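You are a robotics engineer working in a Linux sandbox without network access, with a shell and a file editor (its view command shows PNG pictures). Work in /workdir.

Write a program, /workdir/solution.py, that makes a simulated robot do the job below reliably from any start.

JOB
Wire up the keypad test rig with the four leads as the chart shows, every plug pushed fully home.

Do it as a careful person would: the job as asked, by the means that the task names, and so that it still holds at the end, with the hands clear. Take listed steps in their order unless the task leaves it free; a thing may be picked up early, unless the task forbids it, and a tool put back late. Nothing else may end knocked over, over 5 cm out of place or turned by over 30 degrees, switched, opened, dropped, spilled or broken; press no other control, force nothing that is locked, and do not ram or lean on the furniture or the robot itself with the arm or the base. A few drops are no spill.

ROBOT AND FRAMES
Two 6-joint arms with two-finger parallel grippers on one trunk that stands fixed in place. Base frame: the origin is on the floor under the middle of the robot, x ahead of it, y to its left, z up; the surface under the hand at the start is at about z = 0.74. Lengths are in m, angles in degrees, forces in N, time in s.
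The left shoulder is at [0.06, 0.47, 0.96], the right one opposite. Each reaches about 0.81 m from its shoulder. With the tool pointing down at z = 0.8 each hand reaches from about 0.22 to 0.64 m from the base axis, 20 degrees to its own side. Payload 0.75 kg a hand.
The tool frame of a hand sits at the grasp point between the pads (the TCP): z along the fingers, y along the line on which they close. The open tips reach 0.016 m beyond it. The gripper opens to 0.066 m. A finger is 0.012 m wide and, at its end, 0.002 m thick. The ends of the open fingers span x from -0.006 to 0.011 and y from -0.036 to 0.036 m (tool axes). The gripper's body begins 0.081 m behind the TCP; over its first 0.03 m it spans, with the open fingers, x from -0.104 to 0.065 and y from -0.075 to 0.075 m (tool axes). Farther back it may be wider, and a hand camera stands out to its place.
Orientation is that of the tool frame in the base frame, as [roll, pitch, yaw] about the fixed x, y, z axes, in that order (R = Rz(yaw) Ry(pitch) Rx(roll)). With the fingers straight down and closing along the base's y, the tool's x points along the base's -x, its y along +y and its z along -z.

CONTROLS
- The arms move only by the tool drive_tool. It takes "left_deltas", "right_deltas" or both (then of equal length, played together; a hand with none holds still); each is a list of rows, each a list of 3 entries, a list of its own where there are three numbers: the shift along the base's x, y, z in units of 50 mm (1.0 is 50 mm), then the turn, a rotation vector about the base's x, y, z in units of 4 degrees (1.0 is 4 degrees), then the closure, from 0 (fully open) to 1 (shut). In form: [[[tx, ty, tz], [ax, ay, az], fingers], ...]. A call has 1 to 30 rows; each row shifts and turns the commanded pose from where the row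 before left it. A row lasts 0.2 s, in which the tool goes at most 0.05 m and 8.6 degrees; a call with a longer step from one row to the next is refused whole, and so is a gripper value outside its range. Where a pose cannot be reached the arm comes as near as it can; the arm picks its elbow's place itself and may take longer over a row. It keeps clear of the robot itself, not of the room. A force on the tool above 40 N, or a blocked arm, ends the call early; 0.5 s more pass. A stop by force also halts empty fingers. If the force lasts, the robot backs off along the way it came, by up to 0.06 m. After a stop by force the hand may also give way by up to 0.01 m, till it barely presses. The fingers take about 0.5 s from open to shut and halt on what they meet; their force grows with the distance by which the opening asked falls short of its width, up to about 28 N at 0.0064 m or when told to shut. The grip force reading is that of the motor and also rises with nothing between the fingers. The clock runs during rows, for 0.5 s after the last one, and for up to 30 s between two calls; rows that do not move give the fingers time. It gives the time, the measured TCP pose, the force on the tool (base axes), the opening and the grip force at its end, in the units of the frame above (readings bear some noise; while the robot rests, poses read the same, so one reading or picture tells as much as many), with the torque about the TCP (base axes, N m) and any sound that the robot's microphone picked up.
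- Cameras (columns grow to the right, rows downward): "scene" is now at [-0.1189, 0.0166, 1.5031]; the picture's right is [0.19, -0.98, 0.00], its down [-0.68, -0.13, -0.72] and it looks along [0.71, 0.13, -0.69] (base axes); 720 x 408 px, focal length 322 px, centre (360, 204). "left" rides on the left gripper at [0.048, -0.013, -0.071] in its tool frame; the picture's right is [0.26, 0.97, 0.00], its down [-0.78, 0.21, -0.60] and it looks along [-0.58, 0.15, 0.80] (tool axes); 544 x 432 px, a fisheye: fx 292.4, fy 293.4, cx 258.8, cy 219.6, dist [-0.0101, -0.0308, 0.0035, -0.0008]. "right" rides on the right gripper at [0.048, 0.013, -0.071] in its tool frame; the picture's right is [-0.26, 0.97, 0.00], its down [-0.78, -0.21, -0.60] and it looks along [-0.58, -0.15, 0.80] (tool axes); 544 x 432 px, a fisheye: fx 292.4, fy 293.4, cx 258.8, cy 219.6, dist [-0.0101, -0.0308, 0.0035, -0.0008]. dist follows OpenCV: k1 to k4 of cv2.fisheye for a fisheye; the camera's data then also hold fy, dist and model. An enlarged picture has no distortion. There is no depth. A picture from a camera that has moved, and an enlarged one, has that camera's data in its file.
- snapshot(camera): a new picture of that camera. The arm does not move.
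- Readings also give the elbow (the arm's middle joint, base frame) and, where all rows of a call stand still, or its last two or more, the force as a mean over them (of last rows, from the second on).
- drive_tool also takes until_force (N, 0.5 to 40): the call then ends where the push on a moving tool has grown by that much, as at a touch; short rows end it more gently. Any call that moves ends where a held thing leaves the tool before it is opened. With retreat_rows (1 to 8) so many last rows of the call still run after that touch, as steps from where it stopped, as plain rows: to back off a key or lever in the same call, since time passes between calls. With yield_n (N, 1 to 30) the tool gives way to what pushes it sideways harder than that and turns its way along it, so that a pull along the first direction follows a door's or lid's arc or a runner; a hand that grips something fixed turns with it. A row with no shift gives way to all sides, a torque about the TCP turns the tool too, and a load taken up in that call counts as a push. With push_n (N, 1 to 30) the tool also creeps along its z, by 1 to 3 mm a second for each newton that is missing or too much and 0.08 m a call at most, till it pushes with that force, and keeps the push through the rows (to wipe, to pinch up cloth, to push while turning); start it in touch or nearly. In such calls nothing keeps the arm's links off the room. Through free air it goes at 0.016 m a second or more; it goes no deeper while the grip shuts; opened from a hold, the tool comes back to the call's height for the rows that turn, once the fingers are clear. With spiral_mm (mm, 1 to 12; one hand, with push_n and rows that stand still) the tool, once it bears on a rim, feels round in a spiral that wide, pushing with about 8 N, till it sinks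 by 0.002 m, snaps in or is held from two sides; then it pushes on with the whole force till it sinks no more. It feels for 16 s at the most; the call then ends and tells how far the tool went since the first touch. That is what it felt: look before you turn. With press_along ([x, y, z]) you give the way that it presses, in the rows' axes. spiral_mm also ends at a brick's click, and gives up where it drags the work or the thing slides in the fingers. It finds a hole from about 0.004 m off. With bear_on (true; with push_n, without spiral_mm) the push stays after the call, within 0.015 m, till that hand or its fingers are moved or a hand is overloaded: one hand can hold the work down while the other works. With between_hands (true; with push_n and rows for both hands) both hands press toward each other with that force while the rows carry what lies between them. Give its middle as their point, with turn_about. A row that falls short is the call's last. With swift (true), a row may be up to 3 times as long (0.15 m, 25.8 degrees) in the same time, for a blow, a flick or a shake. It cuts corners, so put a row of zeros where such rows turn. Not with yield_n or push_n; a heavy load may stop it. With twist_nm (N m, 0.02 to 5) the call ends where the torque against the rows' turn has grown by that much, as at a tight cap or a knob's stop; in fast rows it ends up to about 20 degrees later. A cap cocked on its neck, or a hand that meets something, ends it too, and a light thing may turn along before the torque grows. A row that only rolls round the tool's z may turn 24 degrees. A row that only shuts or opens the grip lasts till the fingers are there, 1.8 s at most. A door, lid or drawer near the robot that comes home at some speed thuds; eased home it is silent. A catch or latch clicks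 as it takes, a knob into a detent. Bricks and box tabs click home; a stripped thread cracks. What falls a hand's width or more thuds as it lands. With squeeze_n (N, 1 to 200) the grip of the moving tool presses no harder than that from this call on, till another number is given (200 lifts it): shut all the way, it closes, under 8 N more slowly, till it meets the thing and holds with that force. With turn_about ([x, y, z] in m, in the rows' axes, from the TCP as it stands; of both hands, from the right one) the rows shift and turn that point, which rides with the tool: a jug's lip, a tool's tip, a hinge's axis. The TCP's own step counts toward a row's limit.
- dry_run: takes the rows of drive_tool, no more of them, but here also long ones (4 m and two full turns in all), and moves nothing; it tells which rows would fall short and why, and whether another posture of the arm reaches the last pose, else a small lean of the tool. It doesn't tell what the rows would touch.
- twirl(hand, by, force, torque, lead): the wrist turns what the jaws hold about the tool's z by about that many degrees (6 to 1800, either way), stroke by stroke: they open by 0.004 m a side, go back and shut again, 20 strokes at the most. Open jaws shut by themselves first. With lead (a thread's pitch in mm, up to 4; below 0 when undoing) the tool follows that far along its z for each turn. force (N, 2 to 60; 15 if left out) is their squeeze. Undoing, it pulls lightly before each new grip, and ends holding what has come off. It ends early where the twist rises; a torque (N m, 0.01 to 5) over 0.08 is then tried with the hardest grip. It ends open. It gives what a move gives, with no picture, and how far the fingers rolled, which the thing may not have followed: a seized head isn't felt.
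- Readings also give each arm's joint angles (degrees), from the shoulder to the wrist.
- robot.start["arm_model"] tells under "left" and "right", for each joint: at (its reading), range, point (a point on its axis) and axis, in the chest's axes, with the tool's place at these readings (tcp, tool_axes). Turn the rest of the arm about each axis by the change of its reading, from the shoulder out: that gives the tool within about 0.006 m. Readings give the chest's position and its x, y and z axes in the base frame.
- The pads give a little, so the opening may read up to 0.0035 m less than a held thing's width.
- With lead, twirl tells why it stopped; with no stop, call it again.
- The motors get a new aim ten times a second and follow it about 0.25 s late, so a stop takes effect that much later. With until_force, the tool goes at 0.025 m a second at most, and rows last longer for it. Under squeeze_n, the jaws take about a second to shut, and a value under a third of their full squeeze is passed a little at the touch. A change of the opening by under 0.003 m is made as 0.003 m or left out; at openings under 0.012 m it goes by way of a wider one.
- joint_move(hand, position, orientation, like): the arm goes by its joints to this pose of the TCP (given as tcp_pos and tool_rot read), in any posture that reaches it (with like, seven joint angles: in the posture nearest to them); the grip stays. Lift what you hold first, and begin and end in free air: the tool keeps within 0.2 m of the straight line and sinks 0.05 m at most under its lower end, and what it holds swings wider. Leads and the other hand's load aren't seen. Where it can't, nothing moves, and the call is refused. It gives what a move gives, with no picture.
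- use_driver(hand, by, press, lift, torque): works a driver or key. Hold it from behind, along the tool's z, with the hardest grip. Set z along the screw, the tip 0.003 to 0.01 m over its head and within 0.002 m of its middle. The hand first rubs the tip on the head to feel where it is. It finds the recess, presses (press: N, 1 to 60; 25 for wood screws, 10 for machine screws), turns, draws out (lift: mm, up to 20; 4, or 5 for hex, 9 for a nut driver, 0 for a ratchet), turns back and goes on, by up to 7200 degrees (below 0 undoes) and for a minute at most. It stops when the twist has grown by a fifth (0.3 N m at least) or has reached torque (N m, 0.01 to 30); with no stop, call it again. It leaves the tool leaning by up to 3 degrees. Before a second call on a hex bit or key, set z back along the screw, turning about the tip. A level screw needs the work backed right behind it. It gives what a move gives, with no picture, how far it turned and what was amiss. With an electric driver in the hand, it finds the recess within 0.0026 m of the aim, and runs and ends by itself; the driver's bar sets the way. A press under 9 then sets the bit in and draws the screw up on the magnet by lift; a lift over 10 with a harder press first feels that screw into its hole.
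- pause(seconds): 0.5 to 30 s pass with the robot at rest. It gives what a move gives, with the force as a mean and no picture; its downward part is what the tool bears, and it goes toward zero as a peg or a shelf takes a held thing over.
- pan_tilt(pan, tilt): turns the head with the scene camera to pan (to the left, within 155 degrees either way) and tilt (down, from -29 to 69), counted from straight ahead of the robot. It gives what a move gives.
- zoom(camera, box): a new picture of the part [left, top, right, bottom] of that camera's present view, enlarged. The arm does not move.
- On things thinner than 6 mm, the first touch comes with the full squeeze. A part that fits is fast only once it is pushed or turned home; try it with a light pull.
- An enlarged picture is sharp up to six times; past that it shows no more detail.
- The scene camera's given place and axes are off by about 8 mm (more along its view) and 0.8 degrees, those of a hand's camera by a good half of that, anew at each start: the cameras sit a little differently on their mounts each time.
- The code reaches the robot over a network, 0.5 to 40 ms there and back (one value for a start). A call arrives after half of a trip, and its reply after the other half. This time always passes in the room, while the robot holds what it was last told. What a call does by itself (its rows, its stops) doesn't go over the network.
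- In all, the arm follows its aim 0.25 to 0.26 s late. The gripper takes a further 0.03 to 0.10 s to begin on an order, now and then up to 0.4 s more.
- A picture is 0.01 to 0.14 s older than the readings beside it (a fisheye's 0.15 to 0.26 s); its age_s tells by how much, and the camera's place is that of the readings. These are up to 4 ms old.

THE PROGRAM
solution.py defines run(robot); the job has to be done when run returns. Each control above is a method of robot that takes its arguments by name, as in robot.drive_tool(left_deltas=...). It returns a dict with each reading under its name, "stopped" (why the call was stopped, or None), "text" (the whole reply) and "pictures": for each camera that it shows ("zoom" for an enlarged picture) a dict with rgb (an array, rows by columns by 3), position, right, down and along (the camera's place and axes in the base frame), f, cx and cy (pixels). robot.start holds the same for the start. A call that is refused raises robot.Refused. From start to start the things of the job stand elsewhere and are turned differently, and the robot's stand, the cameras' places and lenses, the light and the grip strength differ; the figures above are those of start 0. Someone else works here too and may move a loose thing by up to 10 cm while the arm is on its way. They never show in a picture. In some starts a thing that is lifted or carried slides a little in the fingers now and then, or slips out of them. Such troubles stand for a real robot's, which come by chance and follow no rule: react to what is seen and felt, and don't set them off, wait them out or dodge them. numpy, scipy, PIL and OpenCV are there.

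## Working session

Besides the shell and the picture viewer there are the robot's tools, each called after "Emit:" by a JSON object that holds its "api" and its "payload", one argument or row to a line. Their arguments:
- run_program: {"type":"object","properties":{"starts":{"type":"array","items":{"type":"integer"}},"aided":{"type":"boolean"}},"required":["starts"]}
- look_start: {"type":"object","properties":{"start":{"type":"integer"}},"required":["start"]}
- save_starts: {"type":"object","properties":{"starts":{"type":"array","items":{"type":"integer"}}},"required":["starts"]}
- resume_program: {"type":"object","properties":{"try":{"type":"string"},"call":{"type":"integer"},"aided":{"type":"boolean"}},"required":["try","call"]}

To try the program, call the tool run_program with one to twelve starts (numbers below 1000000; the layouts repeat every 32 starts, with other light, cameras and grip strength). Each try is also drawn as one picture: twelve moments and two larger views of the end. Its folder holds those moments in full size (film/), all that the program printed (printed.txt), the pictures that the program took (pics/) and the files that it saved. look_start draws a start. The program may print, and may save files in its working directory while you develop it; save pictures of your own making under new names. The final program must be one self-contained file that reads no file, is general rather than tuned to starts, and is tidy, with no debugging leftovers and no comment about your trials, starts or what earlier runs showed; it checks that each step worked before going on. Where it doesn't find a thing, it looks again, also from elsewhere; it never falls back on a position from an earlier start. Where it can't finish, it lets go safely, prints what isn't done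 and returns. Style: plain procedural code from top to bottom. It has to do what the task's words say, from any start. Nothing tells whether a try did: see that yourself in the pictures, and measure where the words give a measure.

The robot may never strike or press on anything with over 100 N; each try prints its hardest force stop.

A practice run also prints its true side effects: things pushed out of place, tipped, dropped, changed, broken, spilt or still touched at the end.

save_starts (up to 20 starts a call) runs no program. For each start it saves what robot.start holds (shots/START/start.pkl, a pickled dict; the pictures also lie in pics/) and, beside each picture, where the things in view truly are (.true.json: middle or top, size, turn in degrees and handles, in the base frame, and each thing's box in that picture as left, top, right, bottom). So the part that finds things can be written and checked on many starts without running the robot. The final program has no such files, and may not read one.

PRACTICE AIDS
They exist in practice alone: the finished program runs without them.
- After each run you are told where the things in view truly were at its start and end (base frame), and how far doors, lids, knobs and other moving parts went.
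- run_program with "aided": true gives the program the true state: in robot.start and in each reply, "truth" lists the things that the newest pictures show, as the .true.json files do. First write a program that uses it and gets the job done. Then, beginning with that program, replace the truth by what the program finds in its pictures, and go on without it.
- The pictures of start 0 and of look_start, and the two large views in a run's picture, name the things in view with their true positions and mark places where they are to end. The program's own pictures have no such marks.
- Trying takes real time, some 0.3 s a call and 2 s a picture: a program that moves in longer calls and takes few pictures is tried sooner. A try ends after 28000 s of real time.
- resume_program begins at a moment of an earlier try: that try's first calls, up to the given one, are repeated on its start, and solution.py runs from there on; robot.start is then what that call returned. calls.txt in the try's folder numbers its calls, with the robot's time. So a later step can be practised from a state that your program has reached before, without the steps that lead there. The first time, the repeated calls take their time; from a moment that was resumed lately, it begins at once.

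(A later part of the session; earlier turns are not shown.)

```bash
cd /workdir/dev; cat p4_setup.py p5_plan.py
```

```text
from p3_motion import *

PARKED = {"left": frame(aim(0, 0), [0.24, 0.50, 1.0]), "right": frame(aim(0, 0), [0.26, -0.38, 1.0])}
REACH = 0.578


def grasp_pose(tilt, swing=0.0, roll=0.0):
    """The tool in the frame of a plug on the bench, with the fingers' lower corners down at the bench."""
    rotation = aim(swing, tilt, roll)
    return frame(rotation, [-0.014, 0, 0] + aim(swing, 0, roll) @ [0.006, 0, 0.006] - rotation @ [0.007, 0, 0.016])


def calibrate():
    """Finds how the hand's camera sits to its fingertips, and the colour of the bench in that camera."""
    nominal = state["mount"]
    for place in ([0.27, 0.40, 0.90], [0.30, 0.35, 0.90], [0.27, 0.30, 0.92]):
        want_gap(0.04)
        travel(frame(aim(0, 0), place))
        picture = close_up("left", apply(nominal, [0, 0, 0.008]), 0.045)
        rgb = picture["rgb"].astype(np.float32)
        bench = np.median(rgb[100:220, 140:400].reshape(-1, 3), axis=0)
        dark = np.clip(3 - 4 * rgb.mean(2) / bench.mean(), 0, 1).astype(np.float32)
        shape = finger_shape(finger_gap())
        guess, _ = spot_shape(picture, dark, shape, nominal)
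        mount, share = fit_shape(picture, dark, shape, guess, np.array([0.005] * 3 + [0.01] * 3),
                                 (0.005, 0.003, 0.0015, 0.0008, 0.0005))
        debug("mount", share, (inverse(nominal) @ mount)[:3, 3] * 1000, bench)
        if share > 0.6:
            state["mount"], state["bench"]["left"] = mount, bench
            return True
    return False


def survey_rig():
    """Finds the boxes, learns their fronts and reads the chart, all with the head's camera."""
    sketch, patches = sketch_faces()
    for pan, tilt in ((12, 46), (0, 42), (25, 44), (-20, 44), (45, 44)):
        call("pan_tilt", pan=pan, tilt=tilt)
        wide = state["lens"]["scene"] = call("snapshot", camera="scene")["pictures"]["scene"]
        place, likely = spot_rig(wide, sketch)
        if likely < 0.5:
            continue
        guess = inverse(camera_pose(wide)) @ frame(np.eye(3), place)
        pictures = [close_up("scene", apply(guess, [0, box[0], 0.02]), 0.095) for box in BOXES]
        seen, points = fit_faces(pictures, guess, np.full(6, 0.03), detail(sketch, 1.6), patches, (40, 12, 5, 4), 0.5, 1.6)
        if len(points) < 0.8 * len(patches):
            continue
        wiring = chart_wiring(close_up("scene", apply(seen, [0.28, 0.04, 0.23]), 0.2), seen)
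        if wiring is None:
            continue
        face = face_view(pictures[0], seen)
        for picture, (middle, width, *_) in list(zip(pictures, BOXES))[1:]:
            column = int(texel(middle + width / 2 + 0.01, 0)[0])
            face[:, column:] = face_view(picture, seen)[:, column:]
        known = detail(face)
        printed = np.zeros(FACE_SIZE, np.uint8)
        for u, v, w, h in patches[:-len(SOCKETS)]:
            printed[v - h + 4:v + h - 3, u - w + 4:u + w - 3] = 1
        corners = cv2.goodFeaturesToTrack(known, 400, 0.02, 9, mask=printed, blockSize=9).reshape(-1, 2)
        marks = np.vstack([np.hstack([corners.astype(int), np.full((len(corners), 2), 10)]), patches[-len(SOCKETS):]])
        sockets = {name: face_point(patch[:2] + peak(likeness(known, detail(sketch), patch, 3))[1])
                   for name, patch in zip(SOCKETS, patches[-len(SOCKETS):])}
        floor = np.stack(np.meshgrid(np.arange(-0.25, -0.03, 0.01), np.arange(-0.2, 0.35, 0.01), [-SOCKET_HEIGHT]), -1)
        state["bench"]["scene"] = np.median(sample(wide["rgb"], project(wide, apply(seen, floor[:, :, 0]))), axis=(0, 1))
        state.update(bias=frame(np.eye(3), place), rig_in_head=seen, face=face, marks=marks, sockets=sockets, wiring=wiring)
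        state["rig0"] = state["bias"]  # DEV
        debug("rig", likely, len(points), place * 1000, len(marks), wiring)
        debug("sockets", np.array([sockets[name][1:] - [y, 0] for name, y in SOCKETS.items()]).T * 1000)
        return True
    return False


def seat_pose(name, back, roll):
    """Pose in the rig's frame of a plug whose body lies this far before a socket."""
    return frame(turn([np.radians(roll), 0, 0]), state["sockets"][name] - [back, 0, 0])


def least_roll(name, bias, grasp):
    """How far a round plug has to be rolled for the arm to reach its socket."""
    for roll in range(0, -45, -5):
        if name not in SOCKET_RADIUS or posture(as_read(seat_pose(name, 0, roll) @ grasp, bias))[1] < REACH - 0.008:
            break
    return roll


def best_tilt(name, bias):
    """The tilt of the fingers for a socket: less where the wrist would come near to being stretched."""
    return 26 if posture(as_read(seat_pose(name, 0.04, 0) @ grasp_pose(26), bias))[2] > 10 else 20


def register_sockets():
    """Looks at each socket with the empty hand, to learn the bias of the arm's readings just there."""
    known = detail(state["face"])
    want_gap(OPEN_GAP)
    state["tilt"] = {name: best_tilt(name, state["bias"]) for name in SOCKETS}
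    names = [name for name in SOCKETS if any(name in ends for ends in state["wiring"].values())]
    for name in names:
        grasp = grasp_pose(state["tilt"][name])
        for back, up, reaches in ((0.075, 0.025, (60, 16, 5)), (0.035, 0.0, (24, 8, 4))):
            roll = least_roll(name, state["bias"], grasp)
            move(shifted(seat_pose(name, back, roll) @ grasp, UP * up))
            guess = inverse(hand_camera())
            picture = close_up("left", apply(guess, state["sockets"][name] + [0, 0, 0.015]), 0.09)
            pose, points = fit_faces([picture], guess, np.array([0.05] * 3 + [0.012] * 3), known, state["marks"],
                                     reaches, 0.7)
            if len(points) >= 8:
                learn_bias(inverse(pose) @ state["mount"])
            debug("reg", name, roll, len(points), pp(state["bias"]), tool_force(), show=(picture, points, pose))
        state["local"][name] = state["bias"]
    move(shifted(tool_pose(), [-0.06, 0, 0.12]))


def begin(robot):
    state.clear()
    state.update(robot=robot, reading=robot.start, closure=0.0, lens=dict(robot.start["pictures"]), bench={}, local={},
                 seated={}, tried=[])
    state["mount"] = inverse(camera_pose(state["lens"]["left"])) @ read_pose()
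    travel(PARKED["right"], hand="right")
    if not calibrate():
        return False
    travel(PARKED["left"])
    return survey_rig()
from p4_setup import *

BENCH_MIDDLE = -0.14  # x in the rig frame
CABLE_GAP = 0.022
PLATFORM_EDGE, PLATFORM_TOP = 0.18, 0.84
# Rail, camera, motor with wrist, and sensor housing: lower and upper corners in the tool frame.
HAND_BLOCKS = [([-0.02, -0.076, -0.104], [0.032, 0.076, -0.078]), ([0.043, -0.03, -0.095], [0.067, -0.006, -0.071]),
               ([-0.04, -0.04, -0.22], [0.04, 0.04, -0.104]), ([-0.11, -0.022, -0.145], [-0.06, 0.022, -0.105])]


def block_edges(low, high):
    axes = [np.linspace(a, b, int((b - a) / 0.008) + 2) for a, b in zip(low, high)]
    points = np.stack(np.meshgrid(*axes), -1).reshape(-1, 3)
    return points[(np.isclose(points, low) | np.isclose(points, high)).sum(1) >= 2]


@functools.lru_cache(maxsize=None)
def hand_points(gap):
    fingers = [finger_slice(gap, side, back) for side in (-1, 1) for back in np.arange(0, 0.07, 0.0085)]
    knuckles = ([-0.005, -gap / 2 - 0.036, -0.07], [0.03, gap / 2 + 0.036, -0.03])
    return np.vstack(fingers + [block_edges(*block) for block in HAND_BLOCKS + [knuckles]])


def local_bias(point):
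    """The bias of the arm's readings as it was found nearest to a point of the rig frame."""
    return state["local"][min(state["local"], key=lambda name: abs(SOCKETS[name] - point[1]))]


def obstacles():
    """Lower and upper corners, in the rig frame, of the boxes, what stands on them, the wall, the robot and seated plugs."""
    blocks = [([0, middle - width / 2, -1], [BOX_DEPTH, middle + width / 2, lid]) for middle, width, lid, *_ in BOXES]
    blocks += [([0.015, -0.115, -1], [BOX_DEPTH, 0.115, 0.085]), ([-1, 0.54, -1], [1, 1, 1])]
    rig = local_bias([0, 0.1, 0])
    blocks += [([-1, -1, -1], [PLATFORM_EDGE + 0.01 - rig[0, 3], 1, PLATFORM_TOP + 0.01 - rig[2, 3]])]
    blocks += [([-0.05, SOCKETS[name] - 0.008, -0.012], [0, SOCKETS[name] + 0.008, 0.007]) for name in state["seated"]]
    return np.array(blocks)


def usable(tool, gap, blocks):
    """Whether the arm reaches this pose of the rig frame, with the hand clear of everything."""
    pose = as_read(tool, local_bias(tool[:3, 3]))
    bearing, distance, bend = posture(pose)
    if not (0.17 < distance < REACH - 0.004 and 8 < bend < 117 and abs(aim_angles(pose, bearing)[0] - bearing) < 162):
        return False
    points = apply(tool, hand_points(gap))
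    return np.maximum(blocks[:, :1] - points, points - blocks[:, 1:]).max(2).min() > 0.008


def grasp_gap(colour):
    return 2 * PLUGS[colour]["half"][0] + 0.011


def cable_grasp(heading, roll):
    """The tool in the frame of a piece of cable, with the fingers' lower corners at the cable's middle."""
    rotation = aim(heading, 22, roll)
    return frame(rotation, -rotation @ [0.005, 0, 0.016])


def covered(mask, pose, xs, ys):
    """The share of a patch in a pose's plane that a mask of the bench map covers."""
    points = np.stack(np.meshgrid(xs, ys, [0.0]), -1)[:, :, 0]
    return sample(mask, map_cell(apply(pose, points))).mean()


def footprint(plug, rear, front, half):
    """A mask of the bench map for a strip along a plug."""
    corners = map_cell(apply(plug, [[rear, -half, 0], [front, -half, 0], [front, half, 0], [rear, half, 0]]))
    return cv2.fillConvexPoly(np.zeros(MAP_SIZE, np.float32), np.round(corners).astype(np.int32), 1)


def plan_grasp(colour, plug, tilt, clutter, blocks):
    """The best way to take a plug so that it can be pushed home: its cost and the tool in the plug's frame."""
    gap = grasp_gap(colour)
    rolls = (0, 8, -8) if PLUGS[colour]["flat"] else (0, 8, -8, 16, -16, 22, -22)
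    hemmed = covered(clutter, plug, np.arange(-0.025, -0.006, 0.001), np.arange(-gap / 2 - 0.002, gap / 2 + 0.0025, 0.001))
    crossed = covered(clutter, plug, np.arange(-0.04, 0.014, 0.001), np.arange(-0.01, 0.0105, 0.001))
    for swing, roll in sorted(itertools.product((0, 8, -8, 15, -15), rolls), key=lambda pair: np.hypot(*pair)):
        grasp = grasp_pose(tilt, swing, roll)
        if usable(plug @ grasp, gap + 0.006, blocks):
            return np.hypot(swing, roll) / 8 + min(150 * hemmed, 9) + min(50 * crossed, 2), grasp
    return None


def trace_cable(score, plug):
    """Poses along the cable, 0.01 m apart from the plug's sleeve on, each with its x toward the plug."""
    score = cv2.GaussianBlur(score, (0, 0), 1.2)
    point, heading = apply(plug, [-BODY - SLEEVE, 0, 0]), np.arctan2(plug[1, 0], plug[0, 0])
    bends, poses, hidden = np.radians(np.arange(-48, 49, 4)), [], 0
    while len(poses) < 30 and hidden < 3:
        backs = -np.stack([np.cos(heading + bends), np.sin(heading + bends), 0 * bends], -1)
        seen = sample(score, map_cell(point + backs[:, None] * np.array([0.008, 0.01, 0.013])[:, None])).mean(1)
        best = np.argmax(seen - 0.15 * np.abs(bends) + 0.15 * (bends == 0) * (seen.max() < 0.2))
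        hidden = hidden + 1 if seen[best] < 0.2 else 0
        point, heading = point + 0.01 * backs[best], heading + bends[best]
        poses.append(frame(turn(UP * heading), point))
    return poses[:len(poses) - hidden]


def unit(vectors):
    return vectors / np.maximum(np.linalg.norm(vectors, axis=-1, keepdims=True), 1e-9)


def plan_drag(plug, held_at, length, room, then=None):
    """Places to take the held part of a lead, best first: the cost of where its plug would lie, and the lead's pose."""
    goals = np.stack(np.meshgrid(np.arange(-0.22, -0.09, 0.02), np.arange(-0.1, 0.47, 0.02)), -1).reshape(-1, 2)
    goals = np.vstack([goals, held_at[:2]])
    rear, front = (np.tile(apply(plug, [x, 0, 0])[:2], (len(goals), 1)) for x in (-BODY - SLEEVE, 0))
    for start, end in [(held_at[:2], goals)] + ([] if then is None else [(goals, then[:2])]):
        for share in np.linspace(0, 1, 30):
            hand = start + share * (end - start)
            rear = hand + unit(rear - hand) * np.minimum(np.linalg.norm(rear - hand, axis=1, keepdims=True), length)
            front = rear + unit(front - rear) * (BODY + SLEEVE)
    axis = unit(front - rear)
    middle = front - axis * BODY / 2
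    rig = local_bias([0, 0.1, 0])
    wrist = middle - 0.09 * axis + rig[:2, 3] - SHOULDER[:2]
    cramped = (np.maximum(middle[:, 0] + 0.11, 0) + np.maximum(max(-0.24, 0.3 - rig[0, 3]) - middle[:, 0], 0)
               + np.maximum(np.linalg.norm(wrist, axis=1) - REACH + 0.05, 0) + np.maximum(middle[:, 1] - 0.42, 0)
               + 0.2 * np.maximum(-(unit(wrist) * axis).sum(1) - 0.8, 0))
    free = sample(room, map_cell(middle)[None])[0]
    costs = 100 * (cramped + 0.7 * np.maximum(0.035 - free, 0)) + 5 * np.linalg.norm(goals - held_at[:2], axis=1)
    headings = np.arctan2(*(rear - goals).T[::-1])
    return [(costs[i], frame(turn(UP * headings[i]), [*goals[i], held_at[2]])) for i in np.argsort(costs)]


def tried(colour, kind, pose):
    """How often the same thing was tried at this place before."""
    return sum((colour, kind) == (c, k) and np.linalg.norm(pose[:3, 3] - place) < 0.025 for c, k, place in state["tried"])


def plan_tug(colour, plug, score, clutter, room, blocks):
    """The best way to pull a plug free by its cable: cost, the cable's pose, the tool in it, and the pose to take it to."""
    anchors = [state["sockets"][name] for name in state["wiring"][colour] if name in state["seated"]]
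    ways = sorted(itertools.product((0, 180), (0, 20, -20, 40, -40), (0, 12, -12, 24, -24)),
                  key=lambda way: np.hypot(way[1], 2 * way[2]))
    best = None
    for count, cable in list(enumerate(trace_cable(score, plug), 1))[1::2]:
        length = 0.01 * count
        spare = PLUGS[colour]["cable"] - length
        if spare < 0.12 or covered(clutter, cable, *[np.arange(-0.014, 0.0145, 0.001)] * 2) > 0.005:
            continue
        for end, swing, roll in ways:
            grasp = cable_grasp(end + swing, roll)
            if usable(cable @ grasp, CABLE_GAP, blocks):
                break
        else:
            continue
        for cost, goal in plan_drag(plug, cable[:3, 3], length, room)[:80]:
            slack = all(np.linalg.norm(goal[:3, 3] - anchor) < spare - 0.04 for anchor in anchors)
            if not (slack and 0.035 < np.linalg.norm(difference(cable, goal)[:3]) < (0.14 if anchors else 0.25)):
                continue
            goals = [pose for pose in (goal, frame(cable[:3, :3], goal[:3, 3])) if usable(pose @ grasp, CABLE_GAP, blocks)]
            if goals:
                cost += np.hypot(swing, 2 * roll) / 20 + 4 * length + 8 * tried(colour, "cable", cable)
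                if best is None or cost < best[0]:
                    best = cost, cable, grasp, goals[0]
                break
    return best
```

```bash
cd /workdir/dev; cat p6_plug.py p7_insert.py
```

```text
from p5_plan import *


TRAVEL_Z = 0.115
CARRY_HEIGHT = 0.075


def finger_cover(gap):
    """Convex parts, in the tool's frame, that take in the fingers and all beside them."""
    return [np.vstack([part, part + [0.002, 0.05 * np.sign(part[0, 1]), 0]]) for parts in finger_shape(gap) for part in parts]


def see_plug(colour, guess, half, sigma):
    """Looks at a plug with the hand's camera; gives its pose in the rig frame, how well it fits, and the picture."""
    camera = hand_camera()
    guess = inverse(camera) @ guess
    picture = close_up("left", apply(guess, [-0.012, 0, 0]), half)
    score = colour_score(picture["rgb"], state["bench"]["left"], colour)
    shown, hiding = plug_shape(colour)
    fits = []
    for start in (guess, spot_shape(picture, score, (shown, hiding), guess)[0]):
        fingers = [apply(inverse(start) @ state["mount"], part) for part in finger_cover(finger_gap() - 0.001)]
        fits.append(fit_shape(picture, score, (shown, hiding + fingers), start, np.array(sigma)))
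    pose, share = fits[1] if fits[1][1] > fits[0][1] + 0.03 else fits[0]
    debug("plug", colour, fits[0][1], fits[1][1], show=(picture, colour, pose))
    return camera @ pose, share, picture


def holds(colour):
    width = 2 * PLUGS[colour]["half"][0]
    return width - 0.0032 < finger_gap() < width + 0.0015


def see_held(colour, held):
    """The pose in the tool's frame of the plug between the fingers (None if it isn't seen), and the picture."""
    twist = 0.03 if PLUGS[colour]["flat"] else 0.001
    for _ in range(3):
        if not holds(colour):
            break
        seen, share, picture = see_plug(colour, tool_pose() @ held, 0.04, [twist, 0.12, 0.03, 0.005, 0.002, 0.005])
        before, held = held, inverse(tool_pose()) @ seen
        debug("  held", pp(grasp_pose(26) @ held))
        if share > 0.8 or (share > 0.5 and np.linalg.norm(difference(before, held)[:3]) < 0.002):
            return held, picture
    return None, None


def slopes(rgb):
    """Directions of the edges in a picture, much the same however strong the edges are."""
    grey = cv2.GaussianBlur(np.log(cv2.cvtColor(rgb, cv2.COLOR_RGB2GRAY).astype(np.float32) + 25), (0, 0), 0.8)
    slope = np.stack(np.gradient(grey), -1)
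    return slope / np.sqrt((slope ** 2).sum(2, keepdims=True) + 0.12 ** 2)


def match_socket(picture, name, colour, held, reach):
    """Matches what shows of a socket and its label between the fingers; gives the likeness and how far off it is."""
    half = PLUGS[colour]["half"]
    pin = block_edges([0, -half[0], -half[1]], [PLUGS[colour]["pin"], half[0], half[1]])
    pin = pin * [1, 0.8, 0.65] if PLUGS[colour]["flat"] else pin * [1, 0.5, 0.5]
    plug = [apply(held, part) for part in plug_shape(colour)[0] + [pin]]
    hidden = silhouette(picture, finger_cover(finger_gap() - 0.001) + plug, state["mount"])
    u, v = np.round(texel(*state["sockets"][name][1:])).astype(int)
    rows, columns = np.mgrid[v - 70:v + 22, u - 50:u + 50]
    pixels = project(picture, apply(inverse(hand_camera()), face_point(np.stack([columns, rows], -1))))
    shown = cv2.erode(sample(1 - hidden, pixels), np.ones((5, 5))).astype(np.float32)
    seen = slopes(sample(cv2.GaussianBlur(picture["rgb"], (0, 0), 1.8), pixels)) * shown[..., None]
    known = slopes(state["face"][v - 70 - reach:v + 22 + reach, u - 50 - reach:u + 50 + reach])
    energy = cv2.matchTemplate((known ** 2).sum(2), shown, cv2.TM_CCORR) + 20
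    likely, shift = peak(cv2.matchTemplate(known, seen, cv2.TM_CCORR) / np.sqrt(energy * ((seen ** 2).sum() + 20)))
    debug("  socket", likely, shift * TEXEL * 1000, keep=(picture, state["bias"], name, colour, held, hand_camera(), finger_gap()))
    return likely, np.r_[0, shift * TEXEL]
from p6_plug import *

STRIDE = 0.0025
DETENT = 0.005  # the last stretch, which takes the firm push


def tip_offset(colour, name, held):
    """Where the held plug's tip lies from the mouth of a socket."""
    return apply(tool_pose() @ held, [PLUGS[colour]["pin"], 0, 0]) - state["sockets"][name]


def see_mouth(colour, name, held):
    """Looks at the held plug and its socket and corrects the bias; gives the plug in the tool's frame, or None."""
    held, picture = see_held(colour, held)
    if held is not None:
        likely, shift = match_socket(picture, name, colour, held, 12)
        ray = unit(state["sockets"][name] + 0.01 * UP - hand_camera()[:3, 3])
        if likely > 0.17:
            state["bias"] = shifted(state["bias"], shift - ray * (ray @ shift))
        debug("  miss", tip_offset(colour, name, held) * 1000, pp(tool_pose() @ held), tip=colour, socket=name)
    return held


def well_held(held):
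    """Whether the plug sits in the fingers so that it can be pushed home."""
    if held is None:
        return False
    grasp = inverse(held)
    return 12 < aim_angles(grasp)[1] < 40 and -0.021 < apply(grasp, [0.002, 0, 0.016])[0] < -0.008


def line_up(colour, name, held, start):
    """Steers the held plug till its tip is just before the socket; gives the plug in the tool's frame, or None."""
    pin, roll = PLUGS[colour]["pin"], least_roll(name, state["bias"], inverse(held))
    for distance in (0.046, 0.038, 0.031, 0.025, 0.02, 0.016, 0.0125, 0.009)[start:]:
        if distance > 0.022:
            move(seat_pose(name, pin + distance, roll) @ inverse(held), pace=0.006)
        else:
            drive([np.r_[-(tip_offset(colour, name, held) + distance * AHEAD) * [1, 0.7, 0.7], 0, 0, 0]] + rest(2))
        debug("  at", tip_offset(colour, name, held) * 1000)
        if distance in (0.038, 0.02, 0.009):
            held = see_mouth(colour, name, held)
            if not well_held(held):
                return None
    return held


def push_home(colour, name, held, target, least_depth):
    """Pushes the plug ahead till it snaps, then takes the push off; tells whether it snapped.

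    What the plug stays behind the command is put into the soft joints so that they push straight and don't cant it."""
    loads = np.vstack([np.eye(3), np.cross(read_pose()[:3, :3] @ held[:3, 3], np.eye(3)).T])
    give = np.column_stack([wind_up(load)[:3] for load in loads.T])
    tip, progress, push, force, since_snap = tip_offset(colour, name, held), STRIDE, 0.0, np.zeros(3), 0
    for count in range(45):
        shift, more = np.r_[progress, 0.5 * (target - tip[1:])], (STRIDE - progress) / give[0, 0] * AHEAD
        push += more[0]
        if push > 3:
            shift, more = np.zeros(3), more + np.linalg.solve(give, shift)
        reply = drive([np.r_[shift, 0, 0, 0] + wind_up(loads @ (force + more)) - wind_up(loads @ force)])
        progress = (tip_offset(colour, name, held) - tip)[0]
        tip, force = tip_offset(colour, name, held), force + more
        since_snap += since_snap > 0 or "heard: snap" in reply["text"]
        debug("  push", count, tip * 1000, push, force, tool_force(), aim_angles(tool_pose()), extra(reply)[:1])
        if reply["stopped"]:
            return since_snap > 0
        strained = push > 27 or np.linalg.norm(tool_force()) > 37
        astray = np.linalg.norm(tip[1:]) > 0.005 or (push > 9 and tip[0] < least_depth)
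        if (since_snap > 1 and progress < 0.0005) or strained or astray:
            break
    if not since_snap: debug("  top", tip=colour, socket=name)  # DEV
    easing = [wind_up(loads @ (force - share * push * AHEAD)) for share in np.linspace(0, 1, 6)]
    drive([wind_up(loads @ (0.15 * tool_force())), *np.diff(easing, axis=0)] + rest(1))
    return since_snap > 0


def plug_in(colour, name, held):
    """Carries the held plug to its socket and pushes it home; tells whether that worked."""
    state["bias"] = state["local"][name]
    waiting = seat_pose(name, 0.08, least_roll(name, state["bias"], inverse(held))) @ inverse(held)
    move(shifted(waiting, UP * (CARRY_HEIGHT - SOCKET_HEIGHT + 0.012)), pace=0.02)
    for attempt, target in enumerate(([0, 0.3], [0, 0.3], [0, 1.4], [0, -0.8], [1, 0.3], [-1, 0.3])):
        held = line_up(colour, name, held, 2 if attempt else 0)
        if held is None:
            break
        debug("  lined", save=(colour, name, held))
        home = push_home(colour, name, held, np.array(target) / 1000, PLUGS[colour]["pin"] - DETENT - 0.002 if attempt < 2 else 0)
        debug("* pushed", name, home, tip_offset(colour, name, held) * 1000, tool_force())
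        if home:
            state["seated"][name] = colour
            set_gap(grasp_gap(colour))
            pose = tool_pose()
            move(shifted(pose, -0.02 * pose[:3, 2]), shifted(pose, -0.07 * pose[:3, 2]), pace=0.01)
            return True
        for _ in range(5):
            if tip_offset(colour, name, held)[0] > -0.025:
                move(shifted(tool_pose(), -0.012 * AHEAD), pace=0.004)
    move(shifted(tool_pose(), -0.04 * AHEAD), pace=0.01)
    return False
```

```bash
cd /workdir/dev; cat p8_job.py exp.py dbg.py ev.py u.py viz.py
```

```text
from p7_insert import *


def survey_bench():
    """Parks the hand and gives, for each colour, where the bench map shows its lead."""
    pose = tool_pose()
    travel(as_read(shifted(pose, UP * max(0.0, TRAVEL_Z - pose[2, 3])), state["bias"]), PARKED["left"], pace=0.04)
    rig = state["rig_in_head"]
    pictures = [close_up("scene", apply(rig, [-0.155, y, -0.04]), 0.175) for y in (-0.18, 0.29)]
    view = bench_map(pictures, rig)
    debug("survey", map=view)
    return lead_scores(view, state["bench"]["scene"])


def inward(point, most):
    """A shift of at most so much from a point toward the free middle of the bench."""
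    return AHEAD * np.clip(BENCH_MIDDLE - point[0], -most, most)


def touch_down():
    return not drive(rest(10), push_n=3, press_along=[0, 0, -1])["stopped"]


def let_go(gap):
    """Opens the fingers where they are and lifts them clear."""
    set_gap(gap)
    pose = tool_pose()
    move(shifted(pose, 0.02 * UP), shifted(pose, inward(pose[:3, 3], 0.025) + 0.07 * UP))


def pick_plug(colour, plug, grasp):
    """Takes a plug that lies on the bench and lifts it; gives its pose in the tool's frame, or None."""
    state["bias"] = local_bias(plug[:3, 3])
    gap, away = grasp_gap(colour), inward(plug[:3, 3], 0.035)
    want_gap(0.045)
    above = shifted(plug @ grasp, away)
    move(shifted(above, UP * (TRAVEL_Z - above[2, 3])), pace=0.04)
    for shift, half, leeway in ((away + [0, 0, 0.055], 0.06, 0.04), (away / 3 + [0, 0, 0.03], 0.04, 0.015),
                                ([0, 0, 0.019], 0.035, 0.01)):
        if not move(shifted(plug @ grasp, shift)):
            return None
        seen, share, _ = see_plug(colour, plug, half, [0.06, 0.06, 0.15, 0.02, 0.02, 0.02])
        debug("  off", pp(inverse(plug) @ seen))
        if share < 0.45 or np.linalg.norm(difference(plug, seen)[:3]) > leeway:
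            return None
        plug = seen
        want_gap(gap + 0.004)
    want_gap(gap)
    for _ in range(2):
        move(shifted(plug @ grasp, [0, 0, 0.016]), pace=0.01)
    if not (move(shifted(plug @ grasp, [0, 0, 0.004]), pace=0.004) and touch_down()):
        return None
    debug("  down", pp(inverse(plug) @ tool_pose() @ inverse(grasp)), tool_force())
    set_gap(0)
    debug("  shut", "%.4f" % finger_gap(), tool_force())
    if not holds(colour):
        return None
    pose = tool_pose()
    move(shifted(pose, [0, 0, 0.025]), shifted(pose, away + [0, 0, CARRY_HEIGHT]), pace=0.015)
    return see_held(colour, inverse(grasp_pose(aim_angles(grasp)[1])))[0]


def draw_lead(colour, name, held, far_plug, room):
    """Draws the lead by the held plug so that the other one comes to lie where it can be taken."""
    pose, blocks = tool_pose(), obstacles()
    rear = apply(pose @ held, [-BODY - SLEEVE, 0, 0])
    for cost, goal in plan_drag(far_plug, rear, PLUGS[colour]["cable"] - 0.02, room, state["sockets"][name] - 0.09 * AHEAD):
        if usable(shifted(pose, goal[:3, 3] - rear), 0.016, blocks):
            debug("  draw", cost, rear * 1000, goal[:3, 3] * 1000)
            move(shifted(pose, goal[:3, 3] - rear), pace=0.015)
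            return


def put_down(colour):
    """Lays what the fingers may hold on the free middle of the bench and lets go."""
    pose = tool_pose()
    if state["closure"] == 1 and finger_gap() > 0.004 and pose[2, 3] > 0.035 - SOCKET_HEIGHT:
        spot = [BENCH_MIDDLE, max(pose[1, 3], 0.0), 0.03 - SOCKET_HEIGHT]
        move(shifted(pose, inward(pose[:3, 3], 0.04)), frame(aim(*aim_angles(pose)[:2]), spot), pace=0.015)
        touch_down()
    let_go(grasp_gap(colour) + 0.006)


def see_cable(colour, guess):
    """The pose of a piece of cable, set right across its length by the hand's camera; None if it isn't there."""
    pose = inverse(hand_camera()) @ guess
    picture = close_up("left", pose[:3, 3], 0.05)
    along, across = np.mgrid[-12:13, -35:36] * 0.001
    view = sample(picture["rgb"], project(picture, apply(pose, np.stack([along, across, 0 * along], -1))))
    score = cv2.GaussianBlur(colour_score(view, state["bench"]["left"], colour), (0, 0), 1.2) - 3 * np.abs(across)
    found = score.max(1) > 0.25
    debug("  cable", found.sum(), show=(picture, np.stack([along[:, 0], across[0, score.argmax(1)], 0 * along[:, 0]], -1)[found], pose))
    if found.sum() < 12:
        return None
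    slope, offset = theilslopes(across[0, score.argmax(1)][found], along[found, 0])[:2]
    return nudged(guess, [0, 0, np.clip(np.arctan(slope), -0.2, 0.2), 0, offset, 0])


def tug(colour, lying, grasp, goal):
    """Takes a lead by its cable and draws it to where its plug lies free; tells whether it had the cable."""
    state["bias"] = local_bias(lying[:3, 3])
    cable, away = shifted(lying, -0.006 * UP), inward(lying[:3, 3], 0.025)
    want_gap(CABLE_GAP + 0.008)
    above = shifted(cable @ grasp, away)
    move(shifted(above, UP * (TRAVEL_Z - above[2, 3])), pace=0.04)
    for shift in (away + 0.045 * UP, away / 3 + 0.024 * UP):
        cable = see_cable(colour, cable) if move(shifted(cable @ grasp, shift)) else None
        if cable is None:
            return False
        want_gap(CABLE_GAP)
    for _ in range(3):
        for _ in range(2):
            move(shifted(cable @ grasp, 0.012 * UP), pace=0.01)
        if not touch_down():
            return False
        lowest = min(apply(tool_pose(), hand_points(CABLE_GAP))[:, 2])
        cable = see_cable(colour, shifted(cable, UP * (lowest + 0.002 - cable[2, 3])))
        if cable is None:
            return False
        aside = (inverse(cable) @ tool_pose() @ inverse(grasp))[1, 3]
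        debug("  aside", aside * 1000, aim_angles(tool_pose()), tool_pose()[:3, 3] * 1000, tool_force())
        if abs(aside) < 0.004:
            break
        move(shifted(tool_pose(), 0.02 * UP), pace=0.01)
    set_gap(0.012)
    touch_down()
    set_gap(0)
    debug("  cable gap", "%.4f" % finger_gap(), tool_pose()[:3, 3] * 1000)
    if finger_gap() < 0.0012:
        return False
    there = shifted(goal @ grasp, UP * (cable[2, 3] - goal[2, 3]))
    move(shifted(tool_pose(), away / 2 + 0.035 * UP), shifted(there, 0.035 * UP), shifted(there, 0.018 * UP), pace=0.012)
    debug("  carried", "%.4f" % finger_gap())
    touch_down()
    return True


def lead_options(colour, scores, plugs, blocks):
    """What can be done for a lead now, each as (cost, kind, details)."""
    free = [name for name in state["wiring"][colour] if name not in state["seated"]]
    others = np.float32(np.max([scores[other] for other in PLUGS if other != colour], axis=0) > 0.3)
    for other in PLUGS:
        for plug in plugs[other] if other != colour else []:
            others = np.maximum(others, footprint(plug, -BODY, PLUGS[other]["pin"], 0.005))
    room = cv2.distanceTransform(np.uint8(others == 0), cv2.DIST_L2, 3) * np.float32(CELL)
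    awkward = least_roll(free[-1], state["local"][free[-1]], grasp_pose(26)) < -20
    options, cramped = [], len(free) == 2
    for index, plug in enumerate(plugs[colour]):
        name = free[-1] if awkward else free[index]
        own = (scores[colour] > 0.3) * (1 - footprint(plug, -0.055, 0.02, PLUGS[colour]["half"][0] + 0.004))
        plan = plan_grasp(colour, plug, state["tilt"][name], np.maximum(others, own), blocks)
        if plan:
            far_plug = plugs[colour][1 - index] if len(plugs[colour]) == 2 else None
            options.append((plan[0] + index + 4 * tried(colour, "plug", plug), "plug", (plug, plan[1], name, far_plug, room)))
    cramped = len(free) == 2 and not options
    for plug in plugs[colour] if min((option[0] for option in options), default=5) > 4 else []:
        plan = plan_tug(colour, plug, scores[colour], others, room, blocks)
        if plan:
            options.append((plan[0] / 2 + (-3 if cramped else 4.5), "cable", plan[1:]))
    debug("  options", colour, [(plug[:2, 3] * 1000, round(aim_angles(plug @ grasp_pose(0))[0])) for plug in plugs[colour]], [(round(float(o[0]), 1), o[1]) for o in options])
    return options


def next_step(scores):
    """The easiest thing to do now, as (cost, colour, kind, details), or None. Leads near the boxes go first."""
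    blocks, steps, plugs = obstacles(), [], {}
    for colour, ends in state["wiring"].items():
        count = sum(name not in state["seated"] for name in ends)
        plugs[colour] = sorted((plug for plug, _ in find_plugs(scores[colour], colour)[:count]), key=lambda plug: -plug[1, 3])
    for colour in PLUGS:
        if plugs[colour]:
            wait = -30 * plugs[colour][0][0, 3] if colour not in state["seated"].values() else -2
            steps += [(cost + wait, colour, kind, details) for cost, kind, details in lead_options(colour, scores, plugs, blocks)]
    return min(steps, key=lambda step: step[0], default=None)


def wire_up():
    for _ in range(16):
        scores = survey_bench()
        if len(state["seated"]) == 2 * len(PLUGS):
            for box in BOXES: close_up("scene", apply(state["rig_in_head"], [0, box[0], 0]), 0.095)  # DEV
            return
        step = next_step(scores)
        if step is None:
            return
        _, colour, kind, details = step
        debug("* step", colour, kind, details[2] if kind == "plug" else (details[0][:2, 3] * 1000, details[2][:2, 3] * 1000))
        state["tried"].append((colour, kind, details[0][:3, 3]))
        if kind == "plug":
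            plug, grasp, name, far_plug, room = details
            held = pick_plug(colour, plug, grasp)
            if well_held(held) and far_plug is not None:
                draw_lead(colour, name, held, far_plug, room)
            if not (well_held(held) and plug_in(colour, name, held)):
                debug("* FAILED")
                put_down(colour)
        else:
            if not tug(colour, *details): debug("* FAILED")  # DEV
            let_go(CABLE_GAP)
import pickle,importlib,os
J=importlib.import_module('p8_job')
globals().update({k:v for k,v in vars(J).items() if not k.startswith('__')})
import dbg; from dbg import pp,extra
dbg.install(J)
def st(tag): r=state['reading'];debug(tag,pp(tool_pose()),r['left_contact_force'],'%.4f'%r['left_finger_gap'],r['left_gripper_force'],r['stopped'],extra(r))
def things(r):
    T=r['truth'];return T['things'] if isinstance(T,dict) else T
def tplug(cam,c,near):
    T=things(call('snapshot',camera=cam))
    t=min([t for t in T if t['name']==c+' plug'],key=lambda t:np.linalg.norm(np.array(t['centre'])-near))
    return np.array(t['centre']),t.get('yaw'),t.get('tilt')
def resume(robot,f):
    o=pickle.load(open(f,'rb'));state.update(o[0]);state['robot']=robot;state['reading']=robot.start
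    return o[1:]
def save(*a,f='state.pkl'): pickle.dump(({k:v for k,v in state.items() if k!='robot'},*a),open(f,'wb'))
def true_pose(c):
    p,yaw,tilt=tplug('left',c,tool_pose()[:3,3])
    R=turn([0,0,np.radians(yaw+90)])@turn([0,np.radians(90-tilt),0])
    L=PLUGS[c]['pin'];P=frame(R,p+R@[(L+.038)/2-L,0,0])
    return P
import sys,pickle,numpy as np,cv2
from PIL import Image
np.set_printoptions(precision=1,suppress=True,linewidth=200)
def install(J):
    import viz
    viz.V=J
    n=[0];log=open('log.txt','w')
    def true_tip(c,name,fresh):
        if 'truth' not in J.state: return None
        if fresh: J.close_up('left',J.apply(J.state['mount'],[0,0,0.008]),0.045)
        T=J.state['truth'];T=T['things'] if isinstance(T,dict) else T
        r=J.state['rig0'];S=np.array([.5255 if r[0,3]>.503 else .4755,min((.065,.115,.165),key=lambda y:abs(y-r[1,3]))+J.SOCKETS[name],.785])
        P=[t for t in T if t['name']==c+' plug']
        if not P: return None
        t=min(P,key=lambda t:np.linalg.norm(np.array(t['centre'])-S))
        yaw=(t.get('yaw',0)+90+90)%180-90
        R=J.turn([0,0,np.radians(yaw)])@J.turn([0,np.radians(90-t.get('tilt',90)),0])
        return np.r_[(np.array(t['centre'])+R@[(J.PLUGS[c]['pin']+.038)/2,0,0]-S)*1000,yaw,t.get('tilt',90)]
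    def debug(*a,show=None,map=None,keep=None,tip=None,socket=None,save=None,**k):
        tag='';a=list(a)
        if show is not None:
            p,what,pose=show;n[0]+=1;tag='#%03d'%n[0]
            if isinstance(what,str): im=viz.draw(p,what,pose)
            else:
                im=p['rgb'].copy()
                for q in J.project(p,J.apply(pose,what)): cv2.circle(im,(int(q[0]),int(q[1])),3,(0,255,255),-1)
            cv2.putText(im,tag,(5,22),0,.8,(255,255,255),2)
            Image.fromarray(im).save('d%03d.jpg'%n[0],quality=88)
            pickle.dump((dict(p),what,pose,dict(J.state['bench']),J.state['mount']),open('d%03d.pkl'%n[0],'wb'))
        if map is not None:
            n[0]+=1;tag='#%03d'%n[0];Image.fromarray(map).save('m%03d.png'%n[0])
            pickle.dump(({k:v for k,v in J.state.items() if k not in('robot','lens')}|{'lens':J.state['lens']},),open('s%03d.pkl'%n[0],'wb'))
            a.append('call %d'%J.state.get('calls',0))
        if save is not None:
            c=J.state.get('calls',0);a.append('call %d'%c)
            pickle.dump(({k:v for k,v in J.state.items() if k!='robot'},*save),open('c%03d.pkl'%c,'wb'))
        if keep is not None:
            pickle.dump((keep,true_tip(keep[3],keep[2],False)),open('k%03d.pkl'%n[0],'wb'))
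        if tip is not None: a+=['TRUE',true_tip(tip,socket,'miss' not in a[0])]
        line=' '.join(['%6.1f'%J.state['reading']['t'],tag]+['%.2f'%x if isinstance(x,float) else str(x) for x in a])
        print(line,file=log,flush=True)
        if str(a[0]).startswith('*'): print(line)
    J.HOOK[0]=debug
    return debug
def pp(T):
    from scipy.spatial.transform import Rotation
    return '%s mm %s deg'%(T[:3,3]*1000,Rotation.from_matrix(T[:3,:3]).as_euler('xyz',degrees=True))
def extra(r):
    return [l for l in r['text'].split('\n') if not l.startswith(('left_','right_','t:','chest','head pan','left joints','right joints','truth'))]
import glob,pickle,re,sys
from p8_job import *
import p8_job as J
np.set_printoptions(precision=1,suppress=True,linewidth=200,formatter={'float':lambda x:'%5.1f'%x})
def setup(run):
    state.update(pickle.load(open(sorted(glob.glob(run+'/s*.pkl'))[0],'rb'))[0])
def set_tool(T,gap):
    state['reading']=dict(state['reading'],left_tcp_pos=T[:3,3],left_tool_rot=Rotation.from_matrix(T[:3,:3]).as_euler('xyz',degrees=True),left_finger_gap=gap)
def looks(run):
    setup(run)
    for f in sorted(glob.glob(run+'/k*.pkl')):
        (picture,rig,name,colour,held,camera,gap),true=pickle.load(open(f,'rb'))
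        set_tool(camera@state['mount'],gap)
        yield int(f[-7:-4]),picture,rig,name,colour,held,true
def eul(T): return np.r_[T[:3,3]*1000,Rotation.from_matrix(T[:3,:3]).as_euler('xyz',degrees=True)]
import json,numpy as np,cv2
from PIL import Image
def load(path):
    p=json.load(open(path.replace('.png','.json')))
    for k in('position','right','down','along','dist'):
        if k in p: p[k]=np.array(p[k])
    p['rgb']=np.array(Image.open(path).convert('RGB'))
    return p
def ray(p,u,v):
    d=p['right']*(u-p['cx'])/p['f']+p['down']*(v-p['cy'])/p['f']+p['along']
    return d/np.linalg.norm(d)
def onz(p,u,v,z=0.74):
    d=ray(p,u,v); return p['position']+d*(z-p['position'][2])/d[2]
def montage(fs,out='/tmp/m.png',cols=2,scale=1):
    ims=[Image.open(f).convert('RGB') if isinstance(f,str) else Image.fromarray(f) for f in fs]
    ims=[i.resize((int(i.width*scale),int(i.height*scale)),Image.LANCZOS) for i in ims]
    w=max(i.width for i in ims);h=max(i.height for i in ims)
    W=Image.new('RGB',(w*cols,h*((len(ims)+cols-1)//cols)))
    for i,m in enumerate(ims): W.paste(m,((i%cols)*w,(i//cols)*h))
    W.save(out)
def plot(series,size=(320,200),line=True,title=''):
    im=np.full((size[1],size[0],3),255,np.uint8)
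    X=np.concatenate([s[0] for s in series]);Y=np.concatenate([s[1] for s in series])
    f=lambda x,y:(int(30+(x-X.min())/(np.ptp(X)+1e-9)*(size[0]-40)),int(size[1]-20-(y-Y.min())/(np.ptp(Y)+1e-9)*(size[1]-40)))
    for (x,y),c in zip(series,[(0,0,200),(200,0,0),(0,150,0),(150,0,150)]*3):
        P=[f(a,b) for a,b in zip(x,y)]
        for p in P: cv2.circle(im,p,2,c,-1)
        if line: cv2.polylines(im,[np.array(P)],False,c,1)
    cv2.putText(im,'%s y %.2f..%.2f'%(title,Y.min(),Y.max()),(2,12),0,.42,(0,0,0),1);cv2.putText(im,'x %.2f..%.2f'%(X.min(),X.max()),(60,size[1]-4),0,.42,(0,0,0),1)
    return im
import sys;sys.path.insert(0,'/workdir/dev')
from u import load,montage,Image
import p1_vision as V, numpy as np, cv2
np.set_printoptions(precision=2,suppress=True,linewidth=200)
def draw(p,shape,pose,im=None,col=(255,0,255),marks=()):
    im=p['rgb'].copy() if im is None else im
    if isinstance(shape,str): marks=([V.PLUGS[shape]['pin'],0,0],);shape=V.plug_shape(shape)
    pts,n=V.outline(p,shape,pose,5)
    for q in V.project(p,V.apply(pose,pts)): cv2.circle(im,(int(round(q[0])),int(round(q[1]))),1,col,-1)
    for X in marks:
        q=V.project(p,V.apply(pose,X));cv2.drawMarker(im,(int(round(q[0])),int(round(q[1]))),col,cv2.MARKER_CROSS,12)
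    return im
```

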